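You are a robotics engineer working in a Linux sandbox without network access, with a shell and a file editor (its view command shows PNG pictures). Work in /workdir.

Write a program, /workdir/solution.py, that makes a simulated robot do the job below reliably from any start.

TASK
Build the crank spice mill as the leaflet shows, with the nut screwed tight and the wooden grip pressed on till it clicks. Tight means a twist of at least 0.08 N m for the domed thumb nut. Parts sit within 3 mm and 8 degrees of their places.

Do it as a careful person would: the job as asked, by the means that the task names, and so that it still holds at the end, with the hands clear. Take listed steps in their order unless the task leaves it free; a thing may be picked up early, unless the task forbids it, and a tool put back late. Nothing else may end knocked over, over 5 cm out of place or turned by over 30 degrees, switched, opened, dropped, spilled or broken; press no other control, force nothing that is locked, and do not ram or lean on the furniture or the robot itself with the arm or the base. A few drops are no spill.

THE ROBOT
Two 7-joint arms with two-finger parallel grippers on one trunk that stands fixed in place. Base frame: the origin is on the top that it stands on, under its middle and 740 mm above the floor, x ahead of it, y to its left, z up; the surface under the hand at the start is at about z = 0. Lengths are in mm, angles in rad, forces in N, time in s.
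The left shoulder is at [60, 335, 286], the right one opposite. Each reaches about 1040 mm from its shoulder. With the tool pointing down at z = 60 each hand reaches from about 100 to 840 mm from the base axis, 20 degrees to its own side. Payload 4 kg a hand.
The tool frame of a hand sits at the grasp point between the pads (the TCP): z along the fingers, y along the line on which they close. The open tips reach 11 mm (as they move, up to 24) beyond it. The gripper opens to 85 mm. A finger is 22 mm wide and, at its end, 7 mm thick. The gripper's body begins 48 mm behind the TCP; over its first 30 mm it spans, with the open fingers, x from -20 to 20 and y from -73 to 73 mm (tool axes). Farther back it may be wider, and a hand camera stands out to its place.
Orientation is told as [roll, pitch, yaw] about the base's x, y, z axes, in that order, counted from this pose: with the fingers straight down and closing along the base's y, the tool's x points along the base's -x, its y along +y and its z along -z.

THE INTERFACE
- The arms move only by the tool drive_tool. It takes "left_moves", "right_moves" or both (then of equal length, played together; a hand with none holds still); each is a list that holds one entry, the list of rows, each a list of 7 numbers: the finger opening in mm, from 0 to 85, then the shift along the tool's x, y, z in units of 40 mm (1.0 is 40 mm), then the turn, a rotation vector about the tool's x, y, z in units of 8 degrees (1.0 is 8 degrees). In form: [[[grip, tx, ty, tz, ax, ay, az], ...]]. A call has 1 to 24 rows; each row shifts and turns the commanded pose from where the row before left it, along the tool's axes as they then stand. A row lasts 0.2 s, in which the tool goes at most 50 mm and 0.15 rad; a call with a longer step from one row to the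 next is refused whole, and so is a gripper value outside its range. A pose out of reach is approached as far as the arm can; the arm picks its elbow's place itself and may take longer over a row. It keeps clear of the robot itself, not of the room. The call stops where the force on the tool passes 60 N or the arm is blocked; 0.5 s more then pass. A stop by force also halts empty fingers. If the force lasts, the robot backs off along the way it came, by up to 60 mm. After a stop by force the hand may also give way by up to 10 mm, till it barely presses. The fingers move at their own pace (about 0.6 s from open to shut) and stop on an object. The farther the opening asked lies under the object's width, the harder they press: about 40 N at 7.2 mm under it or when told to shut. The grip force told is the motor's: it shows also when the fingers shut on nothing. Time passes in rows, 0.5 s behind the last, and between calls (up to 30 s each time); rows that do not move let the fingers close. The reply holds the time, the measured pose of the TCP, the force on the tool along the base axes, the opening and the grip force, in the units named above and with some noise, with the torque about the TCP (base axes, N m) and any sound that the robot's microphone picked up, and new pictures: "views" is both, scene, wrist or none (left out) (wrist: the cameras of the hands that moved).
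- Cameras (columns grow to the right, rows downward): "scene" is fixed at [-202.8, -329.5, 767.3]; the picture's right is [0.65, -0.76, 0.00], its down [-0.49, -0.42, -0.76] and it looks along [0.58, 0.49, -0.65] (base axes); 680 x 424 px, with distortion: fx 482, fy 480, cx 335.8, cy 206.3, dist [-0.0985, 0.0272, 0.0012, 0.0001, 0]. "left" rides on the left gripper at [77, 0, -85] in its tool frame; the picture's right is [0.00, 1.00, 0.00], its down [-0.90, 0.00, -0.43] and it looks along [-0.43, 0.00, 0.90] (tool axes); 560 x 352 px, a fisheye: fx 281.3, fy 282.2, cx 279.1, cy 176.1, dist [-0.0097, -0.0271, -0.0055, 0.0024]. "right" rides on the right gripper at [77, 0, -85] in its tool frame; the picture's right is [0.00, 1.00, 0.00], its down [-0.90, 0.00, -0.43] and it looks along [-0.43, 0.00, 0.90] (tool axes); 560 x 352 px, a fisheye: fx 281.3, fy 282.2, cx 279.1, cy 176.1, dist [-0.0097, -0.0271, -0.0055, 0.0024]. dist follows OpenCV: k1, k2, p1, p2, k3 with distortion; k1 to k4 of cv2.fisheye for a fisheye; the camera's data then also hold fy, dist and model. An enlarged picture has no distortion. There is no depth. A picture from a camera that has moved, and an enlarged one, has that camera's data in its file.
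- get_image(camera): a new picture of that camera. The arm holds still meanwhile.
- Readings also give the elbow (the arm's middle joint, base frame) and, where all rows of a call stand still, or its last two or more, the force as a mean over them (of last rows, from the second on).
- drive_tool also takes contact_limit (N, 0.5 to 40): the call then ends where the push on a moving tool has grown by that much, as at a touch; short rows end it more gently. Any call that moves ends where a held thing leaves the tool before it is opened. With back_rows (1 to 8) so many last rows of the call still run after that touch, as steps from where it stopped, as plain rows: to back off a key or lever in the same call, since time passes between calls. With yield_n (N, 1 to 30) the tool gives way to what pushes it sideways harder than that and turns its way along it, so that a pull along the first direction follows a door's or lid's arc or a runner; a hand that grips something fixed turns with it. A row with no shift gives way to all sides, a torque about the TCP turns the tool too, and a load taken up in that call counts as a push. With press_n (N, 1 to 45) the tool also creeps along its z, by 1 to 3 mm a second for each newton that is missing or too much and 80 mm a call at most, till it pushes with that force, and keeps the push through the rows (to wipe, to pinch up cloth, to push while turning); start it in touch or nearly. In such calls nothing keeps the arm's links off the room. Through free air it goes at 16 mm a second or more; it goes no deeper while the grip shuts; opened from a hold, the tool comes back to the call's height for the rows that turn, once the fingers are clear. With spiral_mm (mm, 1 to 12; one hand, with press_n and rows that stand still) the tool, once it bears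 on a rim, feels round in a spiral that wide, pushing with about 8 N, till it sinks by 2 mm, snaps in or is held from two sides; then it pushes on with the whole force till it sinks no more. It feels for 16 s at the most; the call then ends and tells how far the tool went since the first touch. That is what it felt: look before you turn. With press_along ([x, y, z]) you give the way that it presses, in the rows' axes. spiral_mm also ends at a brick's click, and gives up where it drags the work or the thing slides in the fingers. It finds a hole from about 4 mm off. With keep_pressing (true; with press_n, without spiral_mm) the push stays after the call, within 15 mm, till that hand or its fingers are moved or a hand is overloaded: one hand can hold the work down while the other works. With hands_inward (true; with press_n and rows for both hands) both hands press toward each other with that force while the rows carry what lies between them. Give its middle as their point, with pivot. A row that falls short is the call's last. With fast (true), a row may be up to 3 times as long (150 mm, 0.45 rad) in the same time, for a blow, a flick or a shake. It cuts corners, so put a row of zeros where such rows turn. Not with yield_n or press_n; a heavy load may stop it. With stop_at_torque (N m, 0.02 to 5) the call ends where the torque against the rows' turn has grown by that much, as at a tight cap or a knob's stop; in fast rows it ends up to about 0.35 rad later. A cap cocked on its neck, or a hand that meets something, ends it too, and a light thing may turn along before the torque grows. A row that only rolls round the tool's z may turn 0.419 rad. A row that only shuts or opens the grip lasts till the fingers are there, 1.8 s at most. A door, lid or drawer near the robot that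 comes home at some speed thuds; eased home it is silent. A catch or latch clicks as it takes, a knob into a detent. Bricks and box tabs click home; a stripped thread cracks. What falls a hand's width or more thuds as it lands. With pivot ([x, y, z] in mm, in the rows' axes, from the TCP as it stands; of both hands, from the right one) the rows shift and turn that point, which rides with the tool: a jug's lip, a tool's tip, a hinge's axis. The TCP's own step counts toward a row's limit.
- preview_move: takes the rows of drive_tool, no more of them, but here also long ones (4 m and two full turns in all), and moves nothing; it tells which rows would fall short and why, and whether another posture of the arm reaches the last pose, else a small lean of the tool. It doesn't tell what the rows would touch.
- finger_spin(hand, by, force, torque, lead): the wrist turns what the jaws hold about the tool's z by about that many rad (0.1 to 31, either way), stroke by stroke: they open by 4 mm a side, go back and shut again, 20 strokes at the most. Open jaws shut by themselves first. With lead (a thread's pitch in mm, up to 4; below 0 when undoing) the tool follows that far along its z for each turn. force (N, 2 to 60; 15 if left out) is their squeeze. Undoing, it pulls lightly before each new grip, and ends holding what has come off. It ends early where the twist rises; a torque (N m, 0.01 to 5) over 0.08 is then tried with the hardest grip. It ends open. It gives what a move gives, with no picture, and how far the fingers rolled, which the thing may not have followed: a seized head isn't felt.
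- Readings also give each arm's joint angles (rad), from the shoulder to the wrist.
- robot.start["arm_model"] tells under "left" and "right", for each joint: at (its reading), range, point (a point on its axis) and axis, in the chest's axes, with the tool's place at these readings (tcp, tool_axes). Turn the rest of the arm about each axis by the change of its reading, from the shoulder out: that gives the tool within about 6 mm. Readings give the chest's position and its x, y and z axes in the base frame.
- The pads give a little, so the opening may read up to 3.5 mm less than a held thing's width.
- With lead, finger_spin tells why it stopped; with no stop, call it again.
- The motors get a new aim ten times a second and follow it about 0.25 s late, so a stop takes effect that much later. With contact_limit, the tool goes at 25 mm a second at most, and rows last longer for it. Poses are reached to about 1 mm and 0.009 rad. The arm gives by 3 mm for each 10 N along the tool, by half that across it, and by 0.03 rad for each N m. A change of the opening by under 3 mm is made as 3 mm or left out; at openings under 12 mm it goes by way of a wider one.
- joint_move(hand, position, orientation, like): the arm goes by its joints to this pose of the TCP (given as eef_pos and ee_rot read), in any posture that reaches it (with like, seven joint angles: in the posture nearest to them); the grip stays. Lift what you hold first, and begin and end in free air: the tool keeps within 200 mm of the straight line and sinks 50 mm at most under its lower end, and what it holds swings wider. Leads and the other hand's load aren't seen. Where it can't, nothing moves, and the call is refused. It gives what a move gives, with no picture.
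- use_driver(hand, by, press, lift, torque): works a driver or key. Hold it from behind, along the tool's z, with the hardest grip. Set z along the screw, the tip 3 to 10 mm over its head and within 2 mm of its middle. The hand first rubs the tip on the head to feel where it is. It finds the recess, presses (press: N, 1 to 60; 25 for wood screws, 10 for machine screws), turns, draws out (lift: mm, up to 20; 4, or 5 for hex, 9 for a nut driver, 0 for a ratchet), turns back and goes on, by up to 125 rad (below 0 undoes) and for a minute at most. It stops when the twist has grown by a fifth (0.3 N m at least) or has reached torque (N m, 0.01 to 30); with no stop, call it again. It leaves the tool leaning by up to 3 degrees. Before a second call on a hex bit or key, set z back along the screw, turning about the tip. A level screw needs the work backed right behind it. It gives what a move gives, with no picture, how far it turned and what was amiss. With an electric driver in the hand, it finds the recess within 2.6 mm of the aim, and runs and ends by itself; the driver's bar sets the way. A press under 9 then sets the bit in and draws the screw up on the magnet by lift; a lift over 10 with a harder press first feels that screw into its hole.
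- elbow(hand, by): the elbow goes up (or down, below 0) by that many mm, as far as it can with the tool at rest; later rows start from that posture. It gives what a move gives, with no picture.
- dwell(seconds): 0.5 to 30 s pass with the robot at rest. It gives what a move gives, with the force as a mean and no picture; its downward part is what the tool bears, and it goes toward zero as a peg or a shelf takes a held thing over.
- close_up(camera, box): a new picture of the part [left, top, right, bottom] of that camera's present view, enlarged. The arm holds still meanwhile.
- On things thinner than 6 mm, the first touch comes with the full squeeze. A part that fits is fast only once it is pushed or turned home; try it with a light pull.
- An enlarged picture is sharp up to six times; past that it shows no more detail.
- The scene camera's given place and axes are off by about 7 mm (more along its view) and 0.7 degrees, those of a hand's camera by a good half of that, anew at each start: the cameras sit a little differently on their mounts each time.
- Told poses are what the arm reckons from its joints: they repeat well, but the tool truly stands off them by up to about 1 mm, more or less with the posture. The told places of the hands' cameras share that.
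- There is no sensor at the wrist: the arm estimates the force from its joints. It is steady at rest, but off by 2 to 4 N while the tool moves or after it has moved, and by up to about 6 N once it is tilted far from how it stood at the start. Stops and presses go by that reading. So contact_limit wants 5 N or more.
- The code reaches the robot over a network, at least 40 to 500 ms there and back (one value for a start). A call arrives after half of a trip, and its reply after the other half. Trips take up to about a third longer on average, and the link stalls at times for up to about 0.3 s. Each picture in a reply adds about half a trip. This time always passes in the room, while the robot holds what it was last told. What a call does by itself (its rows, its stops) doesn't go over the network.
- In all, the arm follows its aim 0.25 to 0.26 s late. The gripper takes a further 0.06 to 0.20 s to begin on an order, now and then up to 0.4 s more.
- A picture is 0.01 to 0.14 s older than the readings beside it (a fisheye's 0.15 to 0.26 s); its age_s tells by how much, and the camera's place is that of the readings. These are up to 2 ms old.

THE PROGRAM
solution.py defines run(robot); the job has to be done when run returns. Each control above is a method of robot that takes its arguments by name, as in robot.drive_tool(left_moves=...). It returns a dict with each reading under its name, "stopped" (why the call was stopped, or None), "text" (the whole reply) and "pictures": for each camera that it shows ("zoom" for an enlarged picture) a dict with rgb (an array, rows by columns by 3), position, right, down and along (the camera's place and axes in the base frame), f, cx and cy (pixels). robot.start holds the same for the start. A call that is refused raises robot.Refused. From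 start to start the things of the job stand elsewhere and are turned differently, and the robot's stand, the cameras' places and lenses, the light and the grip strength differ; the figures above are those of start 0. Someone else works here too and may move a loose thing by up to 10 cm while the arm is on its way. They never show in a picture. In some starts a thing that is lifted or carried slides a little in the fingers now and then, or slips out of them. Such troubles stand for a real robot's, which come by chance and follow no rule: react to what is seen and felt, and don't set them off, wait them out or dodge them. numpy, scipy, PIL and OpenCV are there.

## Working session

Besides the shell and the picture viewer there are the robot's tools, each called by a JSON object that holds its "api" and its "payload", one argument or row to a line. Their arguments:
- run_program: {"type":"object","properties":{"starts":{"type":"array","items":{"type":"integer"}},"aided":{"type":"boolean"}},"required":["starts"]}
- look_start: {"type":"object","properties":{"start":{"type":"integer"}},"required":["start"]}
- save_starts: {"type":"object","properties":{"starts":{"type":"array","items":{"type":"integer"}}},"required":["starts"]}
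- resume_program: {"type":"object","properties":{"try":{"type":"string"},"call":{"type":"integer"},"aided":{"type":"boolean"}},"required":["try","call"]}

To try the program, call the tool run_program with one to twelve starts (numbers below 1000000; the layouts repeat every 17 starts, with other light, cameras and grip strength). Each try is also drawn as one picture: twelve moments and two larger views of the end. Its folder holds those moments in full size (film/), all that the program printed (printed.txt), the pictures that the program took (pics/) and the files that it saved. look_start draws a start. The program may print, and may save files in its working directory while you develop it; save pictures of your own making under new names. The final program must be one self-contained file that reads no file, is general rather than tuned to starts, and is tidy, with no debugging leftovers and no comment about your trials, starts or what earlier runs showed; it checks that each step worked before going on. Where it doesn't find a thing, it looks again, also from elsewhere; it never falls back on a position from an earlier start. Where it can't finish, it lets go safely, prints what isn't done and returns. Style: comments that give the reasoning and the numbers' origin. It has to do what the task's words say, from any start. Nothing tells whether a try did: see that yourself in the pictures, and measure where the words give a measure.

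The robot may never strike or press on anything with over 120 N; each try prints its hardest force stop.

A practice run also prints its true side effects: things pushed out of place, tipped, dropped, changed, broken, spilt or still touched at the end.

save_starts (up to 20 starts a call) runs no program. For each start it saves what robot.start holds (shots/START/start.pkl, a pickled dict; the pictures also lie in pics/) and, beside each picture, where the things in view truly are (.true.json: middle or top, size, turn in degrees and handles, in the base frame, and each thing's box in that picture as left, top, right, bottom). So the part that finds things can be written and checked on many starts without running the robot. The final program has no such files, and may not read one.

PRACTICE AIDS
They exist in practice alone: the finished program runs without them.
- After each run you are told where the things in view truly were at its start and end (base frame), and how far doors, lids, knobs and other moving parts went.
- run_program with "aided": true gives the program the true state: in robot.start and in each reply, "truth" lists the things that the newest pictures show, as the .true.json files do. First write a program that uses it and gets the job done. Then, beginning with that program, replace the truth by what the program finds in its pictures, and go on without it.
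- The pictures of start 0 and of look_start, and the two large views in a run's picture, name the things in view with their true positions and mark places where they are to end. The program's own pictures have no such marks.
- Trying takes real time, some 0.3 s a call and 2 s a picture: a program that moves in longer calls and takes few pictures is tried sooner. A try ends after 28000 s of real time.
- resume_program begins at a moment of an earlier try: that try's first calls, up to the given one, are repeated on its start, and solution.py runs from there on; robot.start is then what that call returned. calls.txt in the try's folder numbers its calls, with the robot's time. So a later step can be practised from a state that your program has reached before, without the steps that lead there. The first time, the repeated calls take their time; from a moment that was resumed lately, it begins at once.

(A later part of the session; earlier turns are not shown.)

```bash
cd /workdir; cat dev/p3_shape.py dev/p4_fit.py dev/p5_chart.py
```

```text
# ======================================================================================
# Shapes: solids that tell which of their edges a camera can see
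# ======================================================================================

SKIN = 0.25  # solids count as this much thinner, so that they don't hide their own edges


def line_edge(a, b, spacing):
    """Rows of (point, direction) along a straight edge, short of its corners."""
    a, b = np.array(a, float), np.array(b, float)
    count = max(2, int(np.linalg.norm(b - a) / spacing))
    points = a + np.outer((np.arange(count) + 0.5) / count, b - a)
    return np.hstack([points, np.tile(unit(b - a), (count, 1))])


def ring_edge(radius, height, count):
    angle = circle(count)
    cos, sin, zero = np.cos(angle), np.sin(angle), np.zeros(count)
    return np.stack([radius * cos, radius * sin, zero + height, -sin, cos, zero], axis=1)


class Box:
    """A block, given by its extent along x, y and z."""

    def __init__(self, x, y, z):
        self.low, self.high = np.sort(np.array([x, y, z], float), axis=1).T
        self.corners = np.array(list(itertools.product(*zip(self.low, self.high))))

    def holds(self, points, skin=SKIN):
        inside = np.abs(points - (self.low + self.high) / 2) < (self.high - self.low) / 2 - skin
        return inside[..., 0] & inside[..., 1] & inside[..., 2]

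    def distance(self, points):
        outside = np.maximum(self.low - points, points - self.high)
        return np.linalg.norm(np.maximum(outside, 0), axis=-1) + np.minimum(outside.max(-1), 0)

    def crossed(self, points, eye):
        """Whether the block lies between each point and the eye."""
        ends = (np.array([self.low, self.high])[:, None] - points) / (eye - points + 1e-9)
        enter, leave = ends.min(axis=0).max(axis=-1), ends.max(axis=0).min(axis=-1)
        return (enter < leave) & (leave > 0) & (enter < 1)

    def edges(self, _eye, spacing):
        found = []
        for axis in range(3):
            for picks in ((0, 0), (0, 1), (1, 0), (1, 1)):
                a = np.where(np.insert(picks, axis, 0), self.high, self.low)
                b = np.where(np.insert(picks, axis, 1), self.high, self.low)
                found.append(line_edge(a, b, spacing))
        return np.vstack(found)

    def surface(self, spacing):
        ticks = [np.linspace(a, b, int(np.ceil((b - a) / spacing)) + 1)
                 for a, b in zip(self.low, self.high)]
        points = np.stack(np.meshgrid(*ticks), axis=-1).reshape(-1, 3)
        return points[~self.holds(points)]


class Lathe:
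    """A turned solid: its section as (radius, height) corners, counter-clockwise."""

    GRID = 10  # cells to the mm in the table of what is inside

    def __init__(self, section):
        self.section = np.array(section, float)
        self.origin = np.array([-1.0, self.section[:, 1].min() - 1])
        cells = np.round((self.section - self.origin) * self.GRID).astype(np.int32)
        cells[self.section[:, 0] == 0, 0] = 0
        filled = cv2.fillPoly(np.zeros(cells.max(axis=0)[::-1] + self.GRID, np.uint8), [cells], 1)
        self.depth = (cv2.distanceTransform(filled, cv2.DIST_L2, 3)
                      - cv2.distanceTransform(1 - filled, cv2.DIST_L2, 3)) / self.GRID

    def holds(self, points, skin=SKIN):
        column = (np.hypot(points[..., 0], points[..., 1]) - self.origin[0]) * self.GRID
        row = (points[..., 2] - self.origin[1]) * self.GRID
        return self.depth[np.clip(row, 0, self.depth.shape[0] - 1).astype(int),
                          np.clip(column, 0, self.depth.shape[1] - 1).astype(int)] > skin

    def edges(self, eye, spacing):
        """Sharp corners, and the outline where the surface turns away from the eye."""
        sides = np.roll(self.section, -1, axis=0) - self.section
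        normals = unit(sides[:, ::-1] * [1, -1])
        found = []
        for k, (radius, height) in enumerate(self.section):
            if radius > 0:
                ring = ring_edge(radius, height, int(np.clip(2 * np.pi * radius / spacing, 16, 96)))
                if normals[k - 1] @ normals[k] > np.cos(0.55):  # too blunt to show by itself
                    sight = np.stack([ring[:, :2] @ eye[:2] / radius - radius,
                                      eye[2] - ring[:, 2]], axis=1)
                    ring = ring[(sight @ normals[k - 1]) * (sight @ normals[k]) < 0]
                found.append(ring)
            outward, upward = normals[k]
            if outward > 0.05 and np.linalg.norm(sides[k]) > 1.5:
                cosine = (radius - upward * (eye[2] - height) / outward) / np.hypot(*eye[:2] + 1e-9)
                for sign in (-1, 1) if abs(cosine) < 0.97 else ():
                    ray = level(heading(eye) + sign * np.arccos(cosine))
                    far = self.section[k] + sides[k]
                    found.append(line_edge(radius * ray + height * UP, far[0] * ray + far[1] * UP,
                                           spacing))
        return np.vstack(found)

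    def surface(self, spacing):
        rings = []
        for a, b in zip(self.section, np.roll(self.section, -1, axis=0)):
            for radius, height in np.linspace(a, b, int(np.linalg.norm(b - a) / spacing) + 2)[:-1]:
                rings.append(ring_edge(radius, height, int(2 * np.pi * radius / spacing) + 4))
        return np.vstack(rings)[:, :3]


class Placed:
    """A solid that is shifted or turned within its shape."""

    def __init__(self, solid, place, rotation=None):
        self.solid, self.frame = solid, pose(rotation, place)

    @property
    def corners(self):
        return carry(self.frame, self.solid.corners)

    def distance(self, points):
        return self.solid.distance(carry(inverse(self.frame), points))

    def holds(self, points, skin=SKIN):
        return self.solid.holds(carry(inverse(self.frame), points), skin)

    def edges(self, eye, spacing):
        found = self.solid.edges(carry(inverse(self.frame), eye), spacing)
        return np.hstack([carry(self.frame, found[:, :3]), found[:, 3:] @ self.frame[:3, :3].T])

    def surface(self, spacing):
        return carry(self.frame, self.solid.surface(spacing))


class Shape:
    """Solids less hollows. `grain` is how far the real edges stray from these (mm)."""

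    def __init__(self, solids, hollows=(), spacing=2.0, grain=0.15):
        self.solids, self.hollows = list(solids), list(hollows)
        self.spacing, self.grain = spacing, grain
        cloud = np.vstack([piece.surface(5.0) for piece in self.solids + self.hollows])
        self.cloud = cloud[self.holds(cloud, -SKIN) & ~self.holds(cloud)]
        self.low, self.high = self.cloud.min(axis=0), self.cloud.max(axis=0)
        self.box, self.middle = Box(*zip(self.low, self.high)), (self.low + self.high) / 2
        self.reach = np.linalg.norm(self.cloud - self.middle, axis=1).max()

    def holds(self, points, skin=SKIN):
        inside = np.any([piece.holds(points, skin) for piece in self.solids], axis=0)
        for piece in self.hollows:
            inside &= ~piece.holds(points, -skin)
        return inside

    def top(self):
        """Points on the faces that show from above, a little in from their edges."""
        ticks = [np.arange(a, b, step) for a, b, step in zip(self.low, self.high, (2, 2, 0.5))]
        grid = np.stack(np.meshgrid(*ticks), axis=-1)[:, :, ::-1]
        inside = self.holds(grid, 0.6)
        return grid[(*np.indices(inside.shape[:2]), inside.argmax(axis=2))][inside.any(axis=2)]

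    def surround(self, frame):
        """Points round the shape with this pose, with room for it to have slid down."""
        points = carry(frame, self.cloud[::len(self.cloud) // 200 + 1])
        return (points[:, None] + np.vstack([ball(0, 7.0), -20 * UP])).reshape(-1, 3)

    def hides(self, points, eye):
        """Whether the shape lies between each point and the eye (all in the shape's frame)."""
        sight = unit(eye - points)
        nearest = np.einsum("ij,ij->i", self.middle - points, sight)
        aside = np.linalg.norm(points + nearest[:, None] * sight - self.middle, axis=1)
        near = (aside < self.reach) & (nearest > -self.reach)
        steps = np.maximum(nearest[near] - self.reach, 0.5)[:, None] + np.linspace(
            0, 2 * self.reach, int(min(self.reach * 2.5, 90)))
        hidden = np.zeros(len(points), bool)
        hidden[near] = self.holds(points[near, None] + steps[..., None] * sight[near, None]).any(1)
        return hidden

    def edges(self, eye):
        """Rows of (point, direction) on the edges that show from the eye."""
        return self.edges_from(tuple(np.round(eye / 5) * 5 + 0.1))  # 5 mm change next to nothing

    @functools.lru_cache(maxsize=400)
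    def edges_from(self, eye):
        eye = np.array(eye)
        found = np.vstack([piece.edges(eye, self.spacing) for piece in self.solids + self.hollows])
        found = found[self.holds(found[:, :3], -SKIN) & ~self.holds(found[:, :3])]
        return found[~self.hides(found[:, :3], eye)]


def tip_reach(opening):
    """How far the fingertips stand beyond the TCP: they swing on links 57 mm long, from
    11 mm when open to 24 mm when nearly shut."""
    return np.sqrt(57.0 ** 2 - (opening / 2 - 6.5) ** 2) - 33.3


@functools.lru_cache(maxsize=200)
def gripper(opening):
    """The gripper as blocks in the tool's frame, measured in pictures from the other hand.
    First come the wrist, the block behind it and the camera, which its own camera can't see."""
    tip, half = tip_reach(opening), opening / 2
    blocks = [Box((-44, 44), (-44, 44), (-340, -98)), Box((-70, -35), (-19, 19), (-130, -83)),
              Box((35, 98), (-22, 22), (-130, -82)), Box((-20, 20), (-43, 43), (-100, -48))]
    links = np.linspace((half, half + 32, tip - 42), (0, 63 + 0.1 * opening, -70 - 0.3 * opening), 5)
    for side in (-1, 1):
        blocks += [Box((-11, 11), (side * half, side * (half + 7)), (tip - 38, tip)),
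                   Box((-8, 8), (side * half, side * (half + 14)), (tip - 45, tip - 6))]
        for lower, upper in zip(links, links[1:]):
            blocks.append(Box((-16, 16), (side * upper[0], side * max(lower[1], upper[1])),
                              (lower[2], upper[2])))
    return blocks
# ======================================================================================
# Fitting a shape to the edges in pictures
# ======================================================================================

SLIDE, SWIVEL, LIFT, TILT = (0, 1), (5,), (2,), (3, 4)  # the six freedoms, by their index
VIEW_SLACK = 0.35  # mm by which single views may disagree, as the told poses are a little off
COMPASS = np.arange(12) * np.pi / 12
MOUNT_SWAY = (5, 5, 5, 0.01, 0.01, 0.01)  # a hand camera's told place is off by 4 mm, 0.4 degrees


def tones(view):
    """The picture on a scale on which edges are about as strong in shade as in light."""
    if not hasattr(view, "tones"):
        view.tones = np.log(view.rgb.astype(np.float32) + 25)
    return view.tones


def visible_edges(shape, frame, view, others=()):
    """Points and directions (base frame) of the shape's edges that the view shows."""
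    eye = view.camera[:3, 3]
    edges = shape.edges(carry(inverse(frame), eye))
    points, directions = carry(frame, edges[:, :3]), edges[:, 3:] @ frame[:3, :3].T
    keep = view.shows(view.project(points), 4)
    keep &= np.linalg.norm(np.cross(directions, unit(points - eye)), axis=1) > 0.2
    if view.arm:
        local = carry(inverse(view.tool), points)
        for block in gripper(view.opening)[3:]:
            keep &= ~block.crossed(local, view.arm.mount[:3, 3])
    for other, place in others:
        into = inverse(place)
        keep &= ~other.hides(carry(into, points), carry(into, eye))
    return points[keep], directions[keep]


class Edges:
    """The steps in brightness or colour that a view shows across a set of model edges."""

    def __init__(self, view, points, directions, span):
        self.view, self.points = view, points
        pixels = view.project(points)
        along = unit(view.project(points + 0.2 * directions) - pixels)
        across = along[:, ::-1] * [1, -1]
        # How many pixels an edge moves across itself for a mm along each base axis.
        self.rate = np.stack([np.sum((view.project(points + axis) - pixels) * across, axis=1)
                              for axis in np.eye(3) * 0.1], axis=1) / 0.1
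        self.scale = np.linalg.norm(self.rate, axis=1) + 1e-6
        self.rate /= self.scale[:, None]
        self.across = across
        reach = int(np.clip(span * np.median(self.scale), 4, 70)) + 3
        steps = np.arange(-reach, reach + 1)
        lines = pixels[:, None] + steps[None, :, None] * across[:, None]
        profile = sum(sample(tones(view), lines + side * along[:, None]) for side in (-2, 0, 2)) / 3
        slope = cv2.sepFilter2D(profile, -1, np.array([-1, -2, 0, 2, 1]) / 8, np.ones(1))
        strength = np.sqrt(np.mean(slope ** 2, axis=2)) * view.shows(lines)
        before, middle, after = strength[:, 1:-3], strength[:, 2:-2], strength[:, 3:-1]
        peak = (middle > before) & (middle >= after)
        fine = 0.5 * (before - after) / np.minimum(before - 2 * middle + after, -1e-9)
        self.offsets = (steps[2:-2] + np.where(peak, fine, 0)) / self.scale[:, None]
        # Grain and wood figure stay near 0.005 a pixel; real edges reach 0.03 and more.
        self.weights = peak * middle ** 2 / (middle ** 2 + 0.016 ** 2)

    def rates(self, pivot, axes):
        """How far each edge moves across itself for a shift along, and a turn about, the axes."""
        return np.hstack([self.rate @ axes, np.cross(self.points - pivot, self.rate) @ axes])

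    def match(self, moved, width):
        """For edges moved across by so many mm: the gap to the likeliest step, and its weight."""
        width = np.maximum(width, 0.7 / self.scale)[:, None]
        gaps = self.offsets - moved[:, None]
        likely = self.weights * np.exp(-0.5 * (gaps / width) ** 2)
        best = np.arange(len(gaps)), likely.argmax(axis=1)
        return gaps[best], likely[best]

    def share(self, weights):
        """The share of the edges that is borne out, in the direction where that is least:
        the long lines of a rim or of the wood's figure don't pass for a whole thing."""
        facing = (self.across @ [np.cos(COMPASS), np.sin(COMPASS)]) ** 2 + 0.02
        return np.min(weights @ facing / (facing.sum(axis=0) + 2))  # a few points prove little


class Fit:
    """A shape's fitted pose, with the share of its edges that each view bears out."""

    def __init__(self, frame, shares, counts):
        self.frame, self.shares = frame, np.array(shares)
        self.count = int(np.sum(counts))
        self.share = float(np.average(shares, weights=np.add(counts, 1e-6))) if shares else 0.0


def share_of(found):
    return found.share


def fit(shape, frame, views, free, doubt=2.0, others=(), axes=None, sway=None, calibrate=()):
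    """Move a shape from a pose that is some `doubt` mm off until its edges meet those in the
    views. `free` lists the freedoms, along and about `axes` (the base's if left out); `sway`
    tells how far each may be expected to go (mm or rad). The camera mounts of the arms in
    `calibrate` are fitted as well."""
    axes = np.eye(3) if axes is None else axes
    free = list(free)
    sway = np.array([20, 20, 20, 0.5, 0.5, 1.0] if sway is None else sway, float)[free]
    # The unknowns: the freedoms, six for each mount, and a small shift of each view.
    mounts = {arm: len(free) + 6 * k + np.arange(6) for k, arm in enumerate(calibrate)}
    kept = len(free) + 6 * len(mounts)
    stiffness = np.concatenate([sway, np.tile(MOUNT_SWAY, len(mounts)),
                                np.full(3 * len(views), VIEW_SLACK)]) ** -2.0
    total = np.zeros(len(stiffness))
    widths = [max(doubt * 0.55 ** k, shape.grain) for k in range(9)
              if doubt * 0.55 ** (k - 1) > shape.grain] + [shape.grain]
    shares, counts = [], []
    for width in widths:
        pivot = carry(frame, shape.middle)
        sets = []
        for k, view in enumerate(views):
            points, directions = visible_edges(shape, frame, view, others)
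            if len(points) < 6:
                continue
            edges = Edges(view, points, directions, 3.5 * width + 1)
            effect = np.zeros((len(points), len(stiffness)))
            effect[:, :len(free)] = edges.rates(pivot, axes)[:, free]
            if view.arm in mounts:
                effect[:, mounts[view.arm]] = -edges.rates(view.camera[:3, 3], view.camera[:3, :3])
            effect[:, kept + 3 * k:kept + 3 * k + 3] = edges.rate * (len(views) > 1)
            sets.append((edges, effect))
        taken = total * (np.arange(len(total)) < kept)  # what frame and mounts already hold
        for _ in range(6):
            normal, pull = np.diag(stiffness), -stiffness * total
            shares, counts = [], []
            for edges, effect in sets:
                gaps, weights = edges.match(effect @ (total - taken), width)
                shares.append(edges.share(weights))
                counts.append(len(weights))
                # Neighbouring points share their errors: about four count as one.
                weights = weights / (4 * np.maximum(width, 0.7 / edges.scale) ** 2)
                normal = normal + effect.T @ (effect * weights[:, None])
                pull = pull + effect.T @ (gaps * weights)
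            total = total + np.linalg.solve(normal, pull)
        change, step = total - taken, np.zeros(6)
        step[free] = change[:len(free)]
        frame = pose(turn(axes @ step[3:]), pivot + axes @ step[:3]) @ shifted(frame, -pivot)
        for arm, columns in mounts.items():
            arm.mount = arm.mount @ pose(turn(change[columns[3:]]), change[columns[:3]])
    return Fit(frame, shares, counts)


# ======================================================================================
# Searching the bench for a shape
# ======================================================================================

def clear_pixels(view):
    """1 where a view shows the room, 0 outside its field and on its own gripper."""
    if not hasattr(view, "clear"):
        grid = np.stack(np.meshgrid(*map(np.arange, view.size)), axis=-1)
        view.clear = view.shows(grid, 4).astype(np.float32)
        for block in gripper(view.opening)[3:] if view.arm else ():
            outline = view.project(carry(view.tool, block.surface(20.0))).astype(np.int32)
            cv2.fillConvexPoly(view.clear, cv2.convexHull(outline), 0)
        view.clear = cv2.erode(view.clear, np.ones((9, 9)))
    return view.clear


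class Chart:
    """Views laid over each other on level planes. Only the edges that lie at a plane's own
    height fall together there, so matching a thing plane by plane also tests its height."""

    CELL = 1.5  # mm; about what a pixel spans from the height of the survey
    RISE = 4.0  # mm between planes
    TOP = 90.0  # higher edges lie too near the cameras to be in several views
    MESH = 8  # the lens model is worked out for every eighth cell, and interpolated

    def __init__(self, views, low, high):
        self.views, self.low = list(views), np.array(low, float)
        knots = [np.arange(a, b, self.CELL * self.MESH) + self.CELL * (self.MESH - 1) / 2
                 for a, b in zip(low, high)]
        self.mesh = np.stack([*np.meshgrid(*knots), np.zeros([len(k) for k in knots[::-1]])], -1)
        self.planes = {}

    def plane(self, height):
        """The edges on a plane, as two channels: the cosine and sine of twice the heading
        of the step across them, which makes light-to-dark and dark-to-light the same."""
        if height not in self.planes:
            edges, weights = 0, 0
            for view in self.views:
                sight = view.camera[:3, 3] - self.mesh - height * UP
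                steep = unit(sight)[..., 2:] ** 4  # slanting views blur and hide more
                fine = cv2.resize(np.concatenate([view.project(self.mesh + height * UP), steep], -1)
                                  .astype(np.float32), None, fx=self.MESH, fy=self.MESH)
                weight = sample(clear_pixels(view), fine) * fine[..., 2]
                image = sample(tones(view), fine)
                dx, dy = (cv2.Sobel(image, -1, *order, scale=1 / 8) for order in ((1, 0), (0, 1)))
                mean = np.full((1, 3), 1 / 3)
                cos, sin = cv2.transform(dx * dx - dy * dy, mean), cv2.transform(2 * dx * dy, mean)
                gain = weight / (cv2.magnitude(cos, sin) + 0.025 ** 2)
                edges, weights = edges + cv2.merge([cos * gain, sin * gain]), weights + weight
            self.planes[height] = edges / (weights[..., None] + 0.02)
        return self.planes[height]

    def guesses(self, shape, stances, period):
        """Likely poses of a shape as (score, frame), the best first. The stances tell how it
        may lie on the bench; it looks the same after a turn by `period` (0 if it is round)."""
        pool = int(np.clip(shape.reach / 22, 1, 3))  # large things are sought on coarser cells
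        cell, margin = pool * self.CELL, int(shape.reach / (pool * self.CELL)) + 1

        @functools.cache
        def pooled(height):
            small = cv2.resize(self.plane(height), None, fx=1 / pool, fy=1 / pool,
                               interpolation=cv2.INTER_AREA)
            return [np.pad(channel, margin) for channel in cv2.split(small)]

        def scores(frame):
            edges = shape.edges(carry(inverse(frame), 600 * UP))
            points, directions = carry(frame, edges[:, :3]), edges[:, 3:] @ frame[:3, :3].T
            lying = np.flatnonzero((np.abs(directions[:, 2]) < 0.92) & (points[:, 2] < self.TOP))
            lying = lying[::len(lying) // 90 + 1]
            total = 0
            for point, direction in zip(points[lying], directions[lying]):
                cos, sin = pooled(round(point[2] / self.RISE) * self.RISE)
                column, row = np.round(point[:2] / cell).astype(int) + margin
                window = np.s_[row:row + len(cos) - 2 * margin,
                               column:column + len(cos[0]) - 2 * margin]
                twice = 2 * heading(direction) + np.pi
                total += cv2.addWeighted(cos[window], np.cos(twice), sin[window], np.sin(twice), 0)
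            return total / len(lying)

        tried = [pose(about_z(yaw)) @ shifted(stance, carry(stance, shape.middle) * [-1, -1, 0])
                 for stance in stances for yaw in np.arange(0, period or 0.01, 2.5 / margin)]
        best, which = -1, 0
        for k, score in enumerate(map(scores, tried)):
            best, which = np.maximum(score, best), np.where(score > best, k, which)
        peaks = np.argwhere((best >= cv2.dilate(best, np.ones((7, 7)))) & (best > 0.1))
        for row, column in sorted(peaks, key=lambda peak: -best[tuple(peak)])[:150]:
            place = self.low + np.array([column, row]) * cell + (cell - self.CELL) / 2
            yield float(best[row, column]), shifted(tried[which[row, column]], [*place, 0])
```

```bash
cd /workdir; cat dev/dbg.py dev/mk.sh dev/lg.sh /tmp/sub.py; grep -n "def push_drawer" -A32 dev_027/p9d_builder.py; cat dev/kin.py | head -120
```

```text
# ---- development hooks (not part of the final file)
import pickle, traceback, time as _time, base64
np.set_printoptions(suppress=True, precision=2, linewidth=200)
RESUME = None
#RESUME#
_S = dict(calls=0, views=[], fits={}, tag='', b=None, t0=_time.time())
_NAMES = {id(s): n for n, s in SHAPES.items()} | {id(TIP): 'TIP', id(CRANK_END): 'CRANK_END'}
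def desc(F): return f"{np.round(F[:3,3],1)}{np.round(np.degrees(Rotation.from_matrix(F[:3,:3]).as_euler('xyz')),1)}"
_print = print; _LOG = open('log.txt', 'w')
def log(*a): _print(f"[{_S['calls']} v{len(_S['views'])} {_S['b'].rig.reading['time']:.0f}s]", *a, file=_LOG, flush=True)
def print(*a):
    log(*a)
    if a[0].startswith(('trouble', 'looking for')): _rec(_S['b'])
    if not a[0].startswith('done'): _print(a[0][:110])
def hook(cls, name, after=None, before=None):
    old = getattr(cls, name)
    def new(self, *a, **k):
        tag = _S['tag']; _S['tag'] = name
        if before: before(self, *a, **k)
        try: r = old(self, *a, **k)
        finally: _S['tag'] = tag
        if after: after(r, self, *a, **k)
        return r
    setattr(cls, name, new)
_call = Rig.call
def call(self, control, **k):
    r = _call(self, control, **k)
    if 'heard' in r['text']: log('HEARD', [l for l in r['text'].splitlines() if 'heard' in l])
    if r['stopped'] and 'changed by as much' not in r['stopped']: log('STOP', control, r['stopped'][:200])
    if control == 'finger_spin': a = getattr(self, k['hand']); log('spin', r['fingers rolled'], desc(a.pose), a.width, r[k['hand'] + '_wrist_torque'])
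    return r
Rig.call = call
_vinit = View.__init__
def vinit(self, picture, arm=None):
    _vinit(self, picture, arm); self.call = _S['calls']; self.tag = _S['tag']
View.__init__ = vinit
def _keep(v):
    v.no = len(_S['views'])
    _S['views'].append(dict(tag=v.tag, call=v.call, png=cv2.imencode('.png', v.rgb, [cv2.IMWRITE_PNG_COMPRESSION, 1])[1].tobytes(), focal=v.focal, centre=v.centre, lens=v.lens, dist=v.dist, told=v.told,
                            side=v.arm.side if v.arm else None, tool=v.tool, opening=v.opening, mount=v.arm.mount.copy() if v.arm else None, places=dict(_S['b'].places)))
    return v
for _n in ('snap', 'zoom'):
    def _mk(old): return lambda self, *a: (lambda v: v if hasattr(v, 'no') else _keep(v))(old(self, *a))
    setattr(Arm, _n, _mk(getattr(Arm, _n)))
_fit = fit
def fit(shape, frame, views, free, doubt=2.0, others=(), *a, **k):
    f = _fit(shape, frame, views, free, doubt, others, *a, **k); _S['last'] = f
    for v in views:
        if hasattr(v, 'no') and v.lens is None and f.share >= _S['fits'].get(v.no, dict(share=-1))['share']:
            _S['fits'][v.no] = dict(share=f.share, shares=f.shares, name=_NAMES.get(id(shape)), start=frame, frame=f.frame, others=[(_NAMES.get(id(s)), p) for s, p in others])
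    return f
def best(): f = _S['fits'].get(len(_S['views']) - 1); return f"{np.round(f['shares'],2)} {desc(f['frame'])}" if f else ''
_LONG = {'body': 'mill body', 'drawer': 'grounds drawer', 'spindle': 'burr spindle', 'hopper': 'brass hopper', 'cover': 'hopper cover', 'collar': 'spacer collar', 'crank': 'crank arm', 'nut': 'domed thumb nut', 'grip': 'crank grip'}
def T(name, F=None):
    t = _S.get('truth', {}).get(_LONG.get(name, name))
    if not t: return ''
    F = _S['b'].places.get(name) if F is None else F
    return f" TRUE d{np.round(np.array(t['centre']) - carry(F, SHAPES[name].middle), 1)} yaw {t['yaw']:.0f} tilt {t['tilt']}" if F is not None else f" TRUE {t['centre']}"
def J(a): return np.round(a.read('joint angles') * a.mirror, 1)
hook(Finder, 'survey', lambda r, s: [log('  ', n, desc(F)) for n, F in s.places.items()] + [log('mount', a.side, desc(inverse(NOMINAL_MOUNT) @ a.mount)) for a in s.rig.arms])
hook(Finder, 'inspect', lambda r, s, name, frame, *a: log('inspect', _S['views'][-1]['side'], name, r, best(), T(name, _S['fits'].get(len(_S['views']) - 1, dict(frame=frame))['frame'])))
hook(Finder, 'overlook'); hook(Finder, 'seek', before=lambda s, n, near=None: log('seek', n))
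hook(Finder, 'shows_mouth', lambda r, s, f: log('mouth', r, desc(f)))
hook(Builder, 'choose_site', lambda r, s: log('site', desc(r[0]), r[1]))
hook(Handler, 'grasp', lambda r, s, name, arm, g, o: log('held', name, 'w', arm.width, best(), 'J', J(arm), T(name, arm.load.frame)), lambda s, name, arm, g, o: log('grasp', name, arm.side, 'cost', round(g.cost, 2), desc(s.places[name] @ g.tool), 'open', o, 'strain', round(arm.strain(s.places[name] @ g.tool), 2)))
def _pre(s): _S['hold'] = s.hold
hook(Load, 'check', lambda r, s: log('check', s.name, np.round(_S['fits'][len(_S['views']) - 1]['share'], 2), 'SLID ' + desc(inverse(s.taken) @ s.hold) if s.hold is not s.taken else '', T(s.name, s.frame)), _pre)
hook(Handler, 'lower', lambda r, s, arm, *a, **k: log('lower', r, desc(arm.load.frame), 'F', arm.read('force')))
hook(Handler, 'release', before=lambda s, arm: log('release', arm.load.name, desc(arm.load.frame)))
hook(Builder, 'sight_entry', lambda r, s, *a: log('entry', best(), T('crank' if a[0].load.name == 'grip' else 'spindle' if 'spindle' in s.built and a[0].load.name != 'hopper' else 'body')))
hook(Builder, 'sight_body'); hook(Builder, 'sight_crank', lambda r, s, *a: log('crank', best(), T('crank'), T('nut'), T('grip')))
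hook(Builder, 'sight_drawer', lambda r, s: log('drawer', r, best(), T('drawer')))
hook(Arm, 'jaws', lambda r, s, o: o == 0 and _S['tag'] == 'press_grip_on' and log('pliers', s.width, s.read('force'), desc(s.pose)))
hook(Builder, 'press_grip_on')
def _rec(s):
    log('   at', ' < '.join(f'{f.name}' for f in traceback.extract_tb(__import__('sys').exc_info()[2])[::-1] if f.name != 'new'), [(a.side, desc(a.pose), a.width) for a in s.rig.arms])
    for a in s.rig.arms:
        if a.load: log('   load', a.load.name, desc(a.load.frame), T(a.load.name, a.load.frame))
hook(Bench, 'landing', lambda r, s, n, f: log('landing', n, desc(r), T(n, r)))
hook(Arm, 'swing', lambda r, s, g: log('swung', s.side, J(s)))
def _arr(s, goal, stopped):
    d, a = gap(s.pose, goal)
    if stopped or d > 8 or a > .06: log('SHORT', s.side, J(s), 'model', np.round(s.posture(s.pose)[0], 1), 'goal', desc(goal), np.round(s.posture(goal)[0], 1), ' | '.join(l for l in s.rig.reading['text'].splitlines() if not l.startswith(('left_', 'right_', 'chest')))[:500])
hook(Arm, 'arrived', before=_arr)
def _snap(s, step):
    k = _S['step'] = _S.get('step', -1) + 1
    log('STEP', k, f"real {_time.time() - _S['t0']:.0f}s")
    if not any(a.load for a in s.rig.arms):
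        pickle.dump(dict(step=k, call=_S['calls'], places=s.places, built=s.built, site=getattr(s, 'site', None), middle=s.middle, arms={a.side: dict(mount=a.mount, aim=a.aim, opening=a.opening, park=s.parks.get(a)) for a in s.rig.arms}), open(f'state{k}.pkl', 'wb'))
hook(Builder, 'attempt', before=_snap)
_init = Builder.__init__
def init(self, robot):
    if RESUME:
        robot.start['arm_model'] = {s: dict(point=[[60, 335 * k, 0]], axis=[[0, 0, -k]]) for s, k in (('left', 1), ('right', -1))}
        robot.start['pictures'] = {s: robot.get_image(camera=s)['pictures'][s] for s in ('left', 'right')}
    _init(self, robot); _S['b'] = self
    if RESUME:
        st = pickle.loads(base64.b64decode(RESUME)); _S['calls'] = st['call'] + 2; _S['skip'] = st['step']
        self.places.update(st['places']); self.built = st['built']; self.site = st['site']; self.middle = st['middle']
        for a in self.rig.arms:
            d = st['arms'][a.side]; a.mount, a.aim, a.opening = d['mount'], d['aim'], d['opening']; self.parks[a] = d['park']
        old = self.attempt
        def attempt(step):
            if _S['skip'] > 0: _S['skip'] -= 1; _S['step'] = _S.get('step', -1) + 1; return True
            return old(step)
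        self.attempt = attempt
Builder.__init__ = init
class Proxy:
    def __init__(s, r): s.r = r; s.start = r.start; s.Refused = r.Refused
    def __getattr__(s, n):
        def f(**k):
            _S['calls'] += 1; r = getattr(s.r, n)(**k)
            if r.get('truth'): _S['truth'] = {t['name']: t for t in (r['truth']['things'] if isinstance(r['truth'], dict) else r['truth'])}
            return r
        return f
_run = run
def run(robot):
    try: _run(Proxy(robot))
    except Exception: traceback.print_exc(file=__import__('sys').stdout)
    finally: pickle.dump(_S['views'], open('D.pkl', 'wb')); pickle.dump(_S['fits'], open('F.pkl', 'wb'))
# sh dev/mk.sh [run step]: debug build, optionally resuming a run at a step;  sh dev/mk.sh final
cd /workdir
if [ "$1" = final ]; then cat dev/p[0-9]*_*.py > solution.py; else cat dev/p[0-9]*_*.py dev/dbg.py > solution.py; fi
if [ -n "$2" ]; then python3 - "$1" "$2" <<'PY'
import sys,glob,base64,pickle
d=sorted(glob.glob(f'/workdir/runs/{sys.argv[1]}*'))[-1]; b=open(f'{d}/state{sys.argv[2]}.pkl','rb').read()
s=open('solution.py').read().replace('#RESUME#','RESUME = %r'%base64.b64encode(b)); open('solution.py','w').write(s)
print(d.split('/')[-1],'call',pickle.loads(b)['call'])
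PY
fi
python3 -m pyflakes solution.py 2>/dev/null | grep -v redefinition; python3 -c "exec(open('solution.py').read())"
# sh dev/lg.sh run [grep pattern] : the log of a run
d=$(ls -d /workdir/runs/${1}* | tail -1); echo $d; grep -E "${2:-.}" $d/log.txt | grep -v "done: " | sed -E 's/  +/ /g; s/\[ /[/g' | cut -c1-${3:-210}
import os
def sub(f,a,b,n=1):
    f=[x for x in os.listdir('/workdir/dev') if x.startswith(f)][0]; f='/workdir/dev/'+f
    s=open(f).read(); assert s.count(a)>=1,(f,a); assert n==0 or s.count(a)==1,('many',f,a); open(f,'w').write(s.replace(a,b))

def block(f, first, after, new):
    f='/workdir/dev/'+[x for x in os.listdir('/workdir/dev') if x.startswith(f)][0]
    a=open(f).read(); i=a.index(first); j=a.index(after,i) if after else len(a)
    open(f,'w').write(a[:i]+new+a[j:])
206:    def push_drawer(self, out):
207-        """Push on the knob, 26 mm before the drawer's front, with the side of the shut fingers.
208-        The body is too light to be felt, so the push goes by measure, 1 mm past home."""
209-        def finger(out, yaw):
210-            return self.body @ pose(downward(yaw), [0, -50 - out - 26 - PAD, 24 + tip_reach(0)])
211-
212-        def cost(arm, yaw):
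213-            obstacles = self.obstacles(arm, ["drawer"])
214-            return max(arm.strain(tool) + tightness(self.clearance(gripper(0), tool, obstacles))
215-                       for tool in (finger(out + 12, yaw), finger(-1, yaw)))
216-
217-        arm, yaw = min(itertools.product(self.rig.arms, (-np.pi / 2, np.pi / 2)),
218-                       key=lambda way: cost(*way))
219-        self.travel(arm, finger(out + 12, yaw), 0)
220-        arm.settle(finger(out + 12, yaw), within=0.5)
221-        if not arm.drive(finger(-1, yaw), step=3, contact_limit=TOUCH + 4, rest=2):
222-            arm.settle(finger(-1, yaw), within=0.4)
223-        arm.go(finger(14, yaw), step=8)
224-
225-    # ---------------------------------------------------------------- the stack
226-
227-    def screens(self, arm, *without):
228-        """What may hide some of the mill from a hand's camera, as (shape, frame)."""
229-        parts = [(SHAPES[name], self.places[name]) for name in self.built if name not in without]
230-        return parts + [(arm.load.shape, arm.load.frame)] if arm.load else parts
231-
232-    def sight_body(self, arm):
233-        """Measure the body with the camera that has just measured the held part."""
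234-        view = arm.zoom(carry(self.body, square(54, 40, 86).corners))
235-        found = fit(SHAPES["body"], self.body, [view], SLIDE + SWIVEL, 2.0, self.screens(arm),
236-                    sway=(2, 2, 2, 0.03, 0.03, 0.03))
237-        if found.share < 0.7 * SIGHTED:
238-            raise Trouble("the body doesn't show where it stood")
"""kinematic dry run: python3 dev/kin.py layout... ; vision is replaced by the truth"""
exec(open('/workdir/dev/off.py').read())
from layouts import truths
import re, traceback, warnings; warnings.simplefilter("ignore")
W={}
class Refused(Exception): pass
class Fake:
    Refused=Refused
    def __init__(s,st):
        s.start=st; s.r={k:v for k,v in st.items() if k!='pictures'}; s.r['text']=''; s.t=0; s.n=0; s.worst=(0,''); s.stop={'left':0,'right':0}; s.notes=[]
    def put(s,side,F,first=False):
        a=getattr(s.b.rig,side); q,stretch=a.posture(F)
        old=np.array(s.r[side+'_joint angles'])*a.mirror
        if not first: q[6]=old[6]+wrap(q[6]-old[6])
        s.r[side+'_eef_pos']=F[:3,3].tolist(); s.r[side+'_ee_rot']=Rotation.from_matrix(F[:3,:3]@FINGERS_DOWN).as_euler('xyz').tolist(); s.r[side+'_joint angles']=(q*a.mirror).tolist()
        if s.swung>=2:
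            st=max(a.strain(F),(abs(q[6])-2.1)/.7)
            if st>s.worst[0]: s.worst=(round(float(st),2),side,W.get('step'),F[:3,3].round().tolist(),q.round(1).tolist(),round(stretch))
    swung=0
    def reply(s,**k): s.n+=1; return dict(s.r,stopped=None,time=s.t,pictures={})|k
    def drive_tool(s,**k):
        for side in('left','right'):
            if side+'_moves' in k:
                F=pose(Rotation.from_euler('xyz',s.r[side+'_ee_rot']).as_matrix()@FINGERS_DOWN,s.r[side+'_eef_pos'])
                for row in k[side+'_moves'][0]:
                    F=F@pose(turn(np.array(row[4:])*ROW_RAD),np.array(row[1:4])*ROW_MM); s.put(side,F); s.t+=.2
                    s.r[side+'_grip_width']=max(row[0],s.stop[side]) if row[0]<s.r[side+'_grip_width']+.01 else row[0]
                    if row[0]>s.stop[side]+3: pass
        s.t+=.9
        return s.reply(text='heard: snap')
    def joint_move(s,hand,position,orientation,like):
        s.put(hand,pose(Rotation.from_euler('xyz',orientation).as_matrix()@FINGERS_DOWN,position),True); s.swung+=1; return s.reply()
    def elbow(s,**k): return s.reply()
    def finger_spin(s,hand,**k): s.r[hand+'_grip_width']=31; return s.reply(stopped='torque',**{'fingers rolled':3})
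class V:
    def __init__(s,arm): s.arm=arm; s.tool=arm.pose
Arm.snap=lambda s:V(s); Arm.zoom=lambda s,p:V(s)
def fit(shape,frame,views,*a,**k): return Fit(frame,[.7]*max(3,len(views)),[1]*max(3,len(views)))
colours_fit=lambda *a:True
class Chart:
    def __init__(s,*a): pass
Bench.sightings=lambda s,n,c:[Fit(W['T'][n],[.7],[1])]
Finder.first_sight=lambda s:W['T']['body']
_sm=Finder.shows_mouth
def shows_mouth(s,frame):
    middle=carry(frame,[0,-50,30]); s.look(None,middle,60,190,heading(frame[:3,1]),0.7)
    return abs(wrap(heading(frame[:3,0])-heading((s.body if hasattr(s,'site') else W['T']['body'])[:3,0])))<.5
Finder.shows_mouth=shows_mouth
_g=Handler.grasp
def grasp(s,name,arm,g,o):
    s.rig.robot.stop[arm.side]=g.width; _g(s,name,arm,g,o); s.rig.robot.stop[arm.side]=g.width
    tool=arm.pose; W['picks'].append(f"{name[:4]}:{arm.side[0]}"+(f"{np.arccos(-tool[2,2].clip(-1,1)):.1f}" if tool[2,2]>-.94 else ''))
Handler.grasp=grasp
_r=Handler.release
def release(s,arm): s.rig.robot.stop[arm.side]=0; _r(s,arm)
Handler.release=release
def lower(s,arm,by,step=2.5):
    z=arm.load.frame[2,3]; n=arm.load.name; near=np.hypot(*(arm.load.frame-s.body)[:2,3])<(90 if n=='grip' else 10)
    floor=SEATS[n] if n in SEATS and near else 12 if n=='drawer' and by<2 else s.bench.floor(arm.load.frame[:3,3])
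    arm.drive(shifted(arm.aim,-min(by,z-floor)*UP)); return True
Handler.lower=lower
_sd=Builder.sight_drawer
def sight_drawer(s):
    F=s.places['drawer']; _sd(s); s.places['drawer']=s.body@DRAWER_HOME if W.get('pushed') else F
    return 0 if W.get('pushed') else 43
Builder.sight_drawer=sight_drawer
_pd=Builder.push_drawer
def push_drawer(s):
    s.rig.robot.stop={'left':KNOB_WIDTH,'right':KNOB_WIDTH}; _pd(s); W['pushed']=1; s.rig.robot.stop={'left':0,'right':0}
Builder.push_drawer=push_drawer
_at=Builder.attempt
def attempt(s,step): W['step']=getattr(step,'__name__',None) or str(step.args[0])[:12]; return _at(s,step)
Builder.attempt=attempt
_print=print
def print(*a):
    if not a[0].startswith('done'): W['msg'].append(f"{W['step']}: {a[0][:70]} @"+'<'.join(f.name for f in traceback.extract_tb(sys.exc_info()[2])[::-1][:4]))
def world(s):
    T=truths(s); P={}
    for n,k in NAMES.items():
        if k not in T: continue
        t=T[k]; F=true_frame(n,t)
        if n=='leaflet': F=pose(about_z(-np.pi/2),[t['centre'][0]-68,t['centre'][1],0])
        elif n in TRAYS or n=='body': F[2,3]=0
        elif n!='crank': F[2,3]=max(0,F[2,3])
        P[n]=F
    for d in sorted(glob.glob('/workdir/runs/02[7-9]_start*')):
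        if int(d.split('start')[-1])%17==s:
            for l in open(d+'/log.txt'):
                if re.search(r'\]    crank \[',l):
                    br=re.findall(r'\[([^\]]*)\]',l); nums=lambda s: np.array([float(x) for x in re.findall(r'-?\d+\.?\d*', s)])
                    F=pose(Rotation.from_euler('xyz',np.radians(nums(br[2]))).as_matrix(), nums(br[1]))
                    if 'crank' not in P or np.linalg.norm(carry(F,SHAPES['crank'].middle)-T['crank arm']['centre'])<8: P['crank']=F
    return P
def dry(s,change=None):
    W.clear(); W.update(T=world(s),msg=[],picks=[]); r=Fake(pickle.load(open(f'/workdir/shots/{s}/start.pkl','rb'))); b=r.b=Builder(r); t0=time.time()
    if change: change(W['T'],b)
    undone=b.build(); b.finish(not undone)
    _print(s,'OK' if not undone else 'UNDONE '+undone[0],f'{time.time()-t0:.0f}s calls {r.n} t {r.t:.0f}','worst',r.worst,'\n    ',' '.join(W['picks']),*['\n     ! '+m for m in dict.fromkeys(W['msg'])],flush=True)
if __name__=='__main__':
    for s in sys.argv[1:]: dry(int(s))
```

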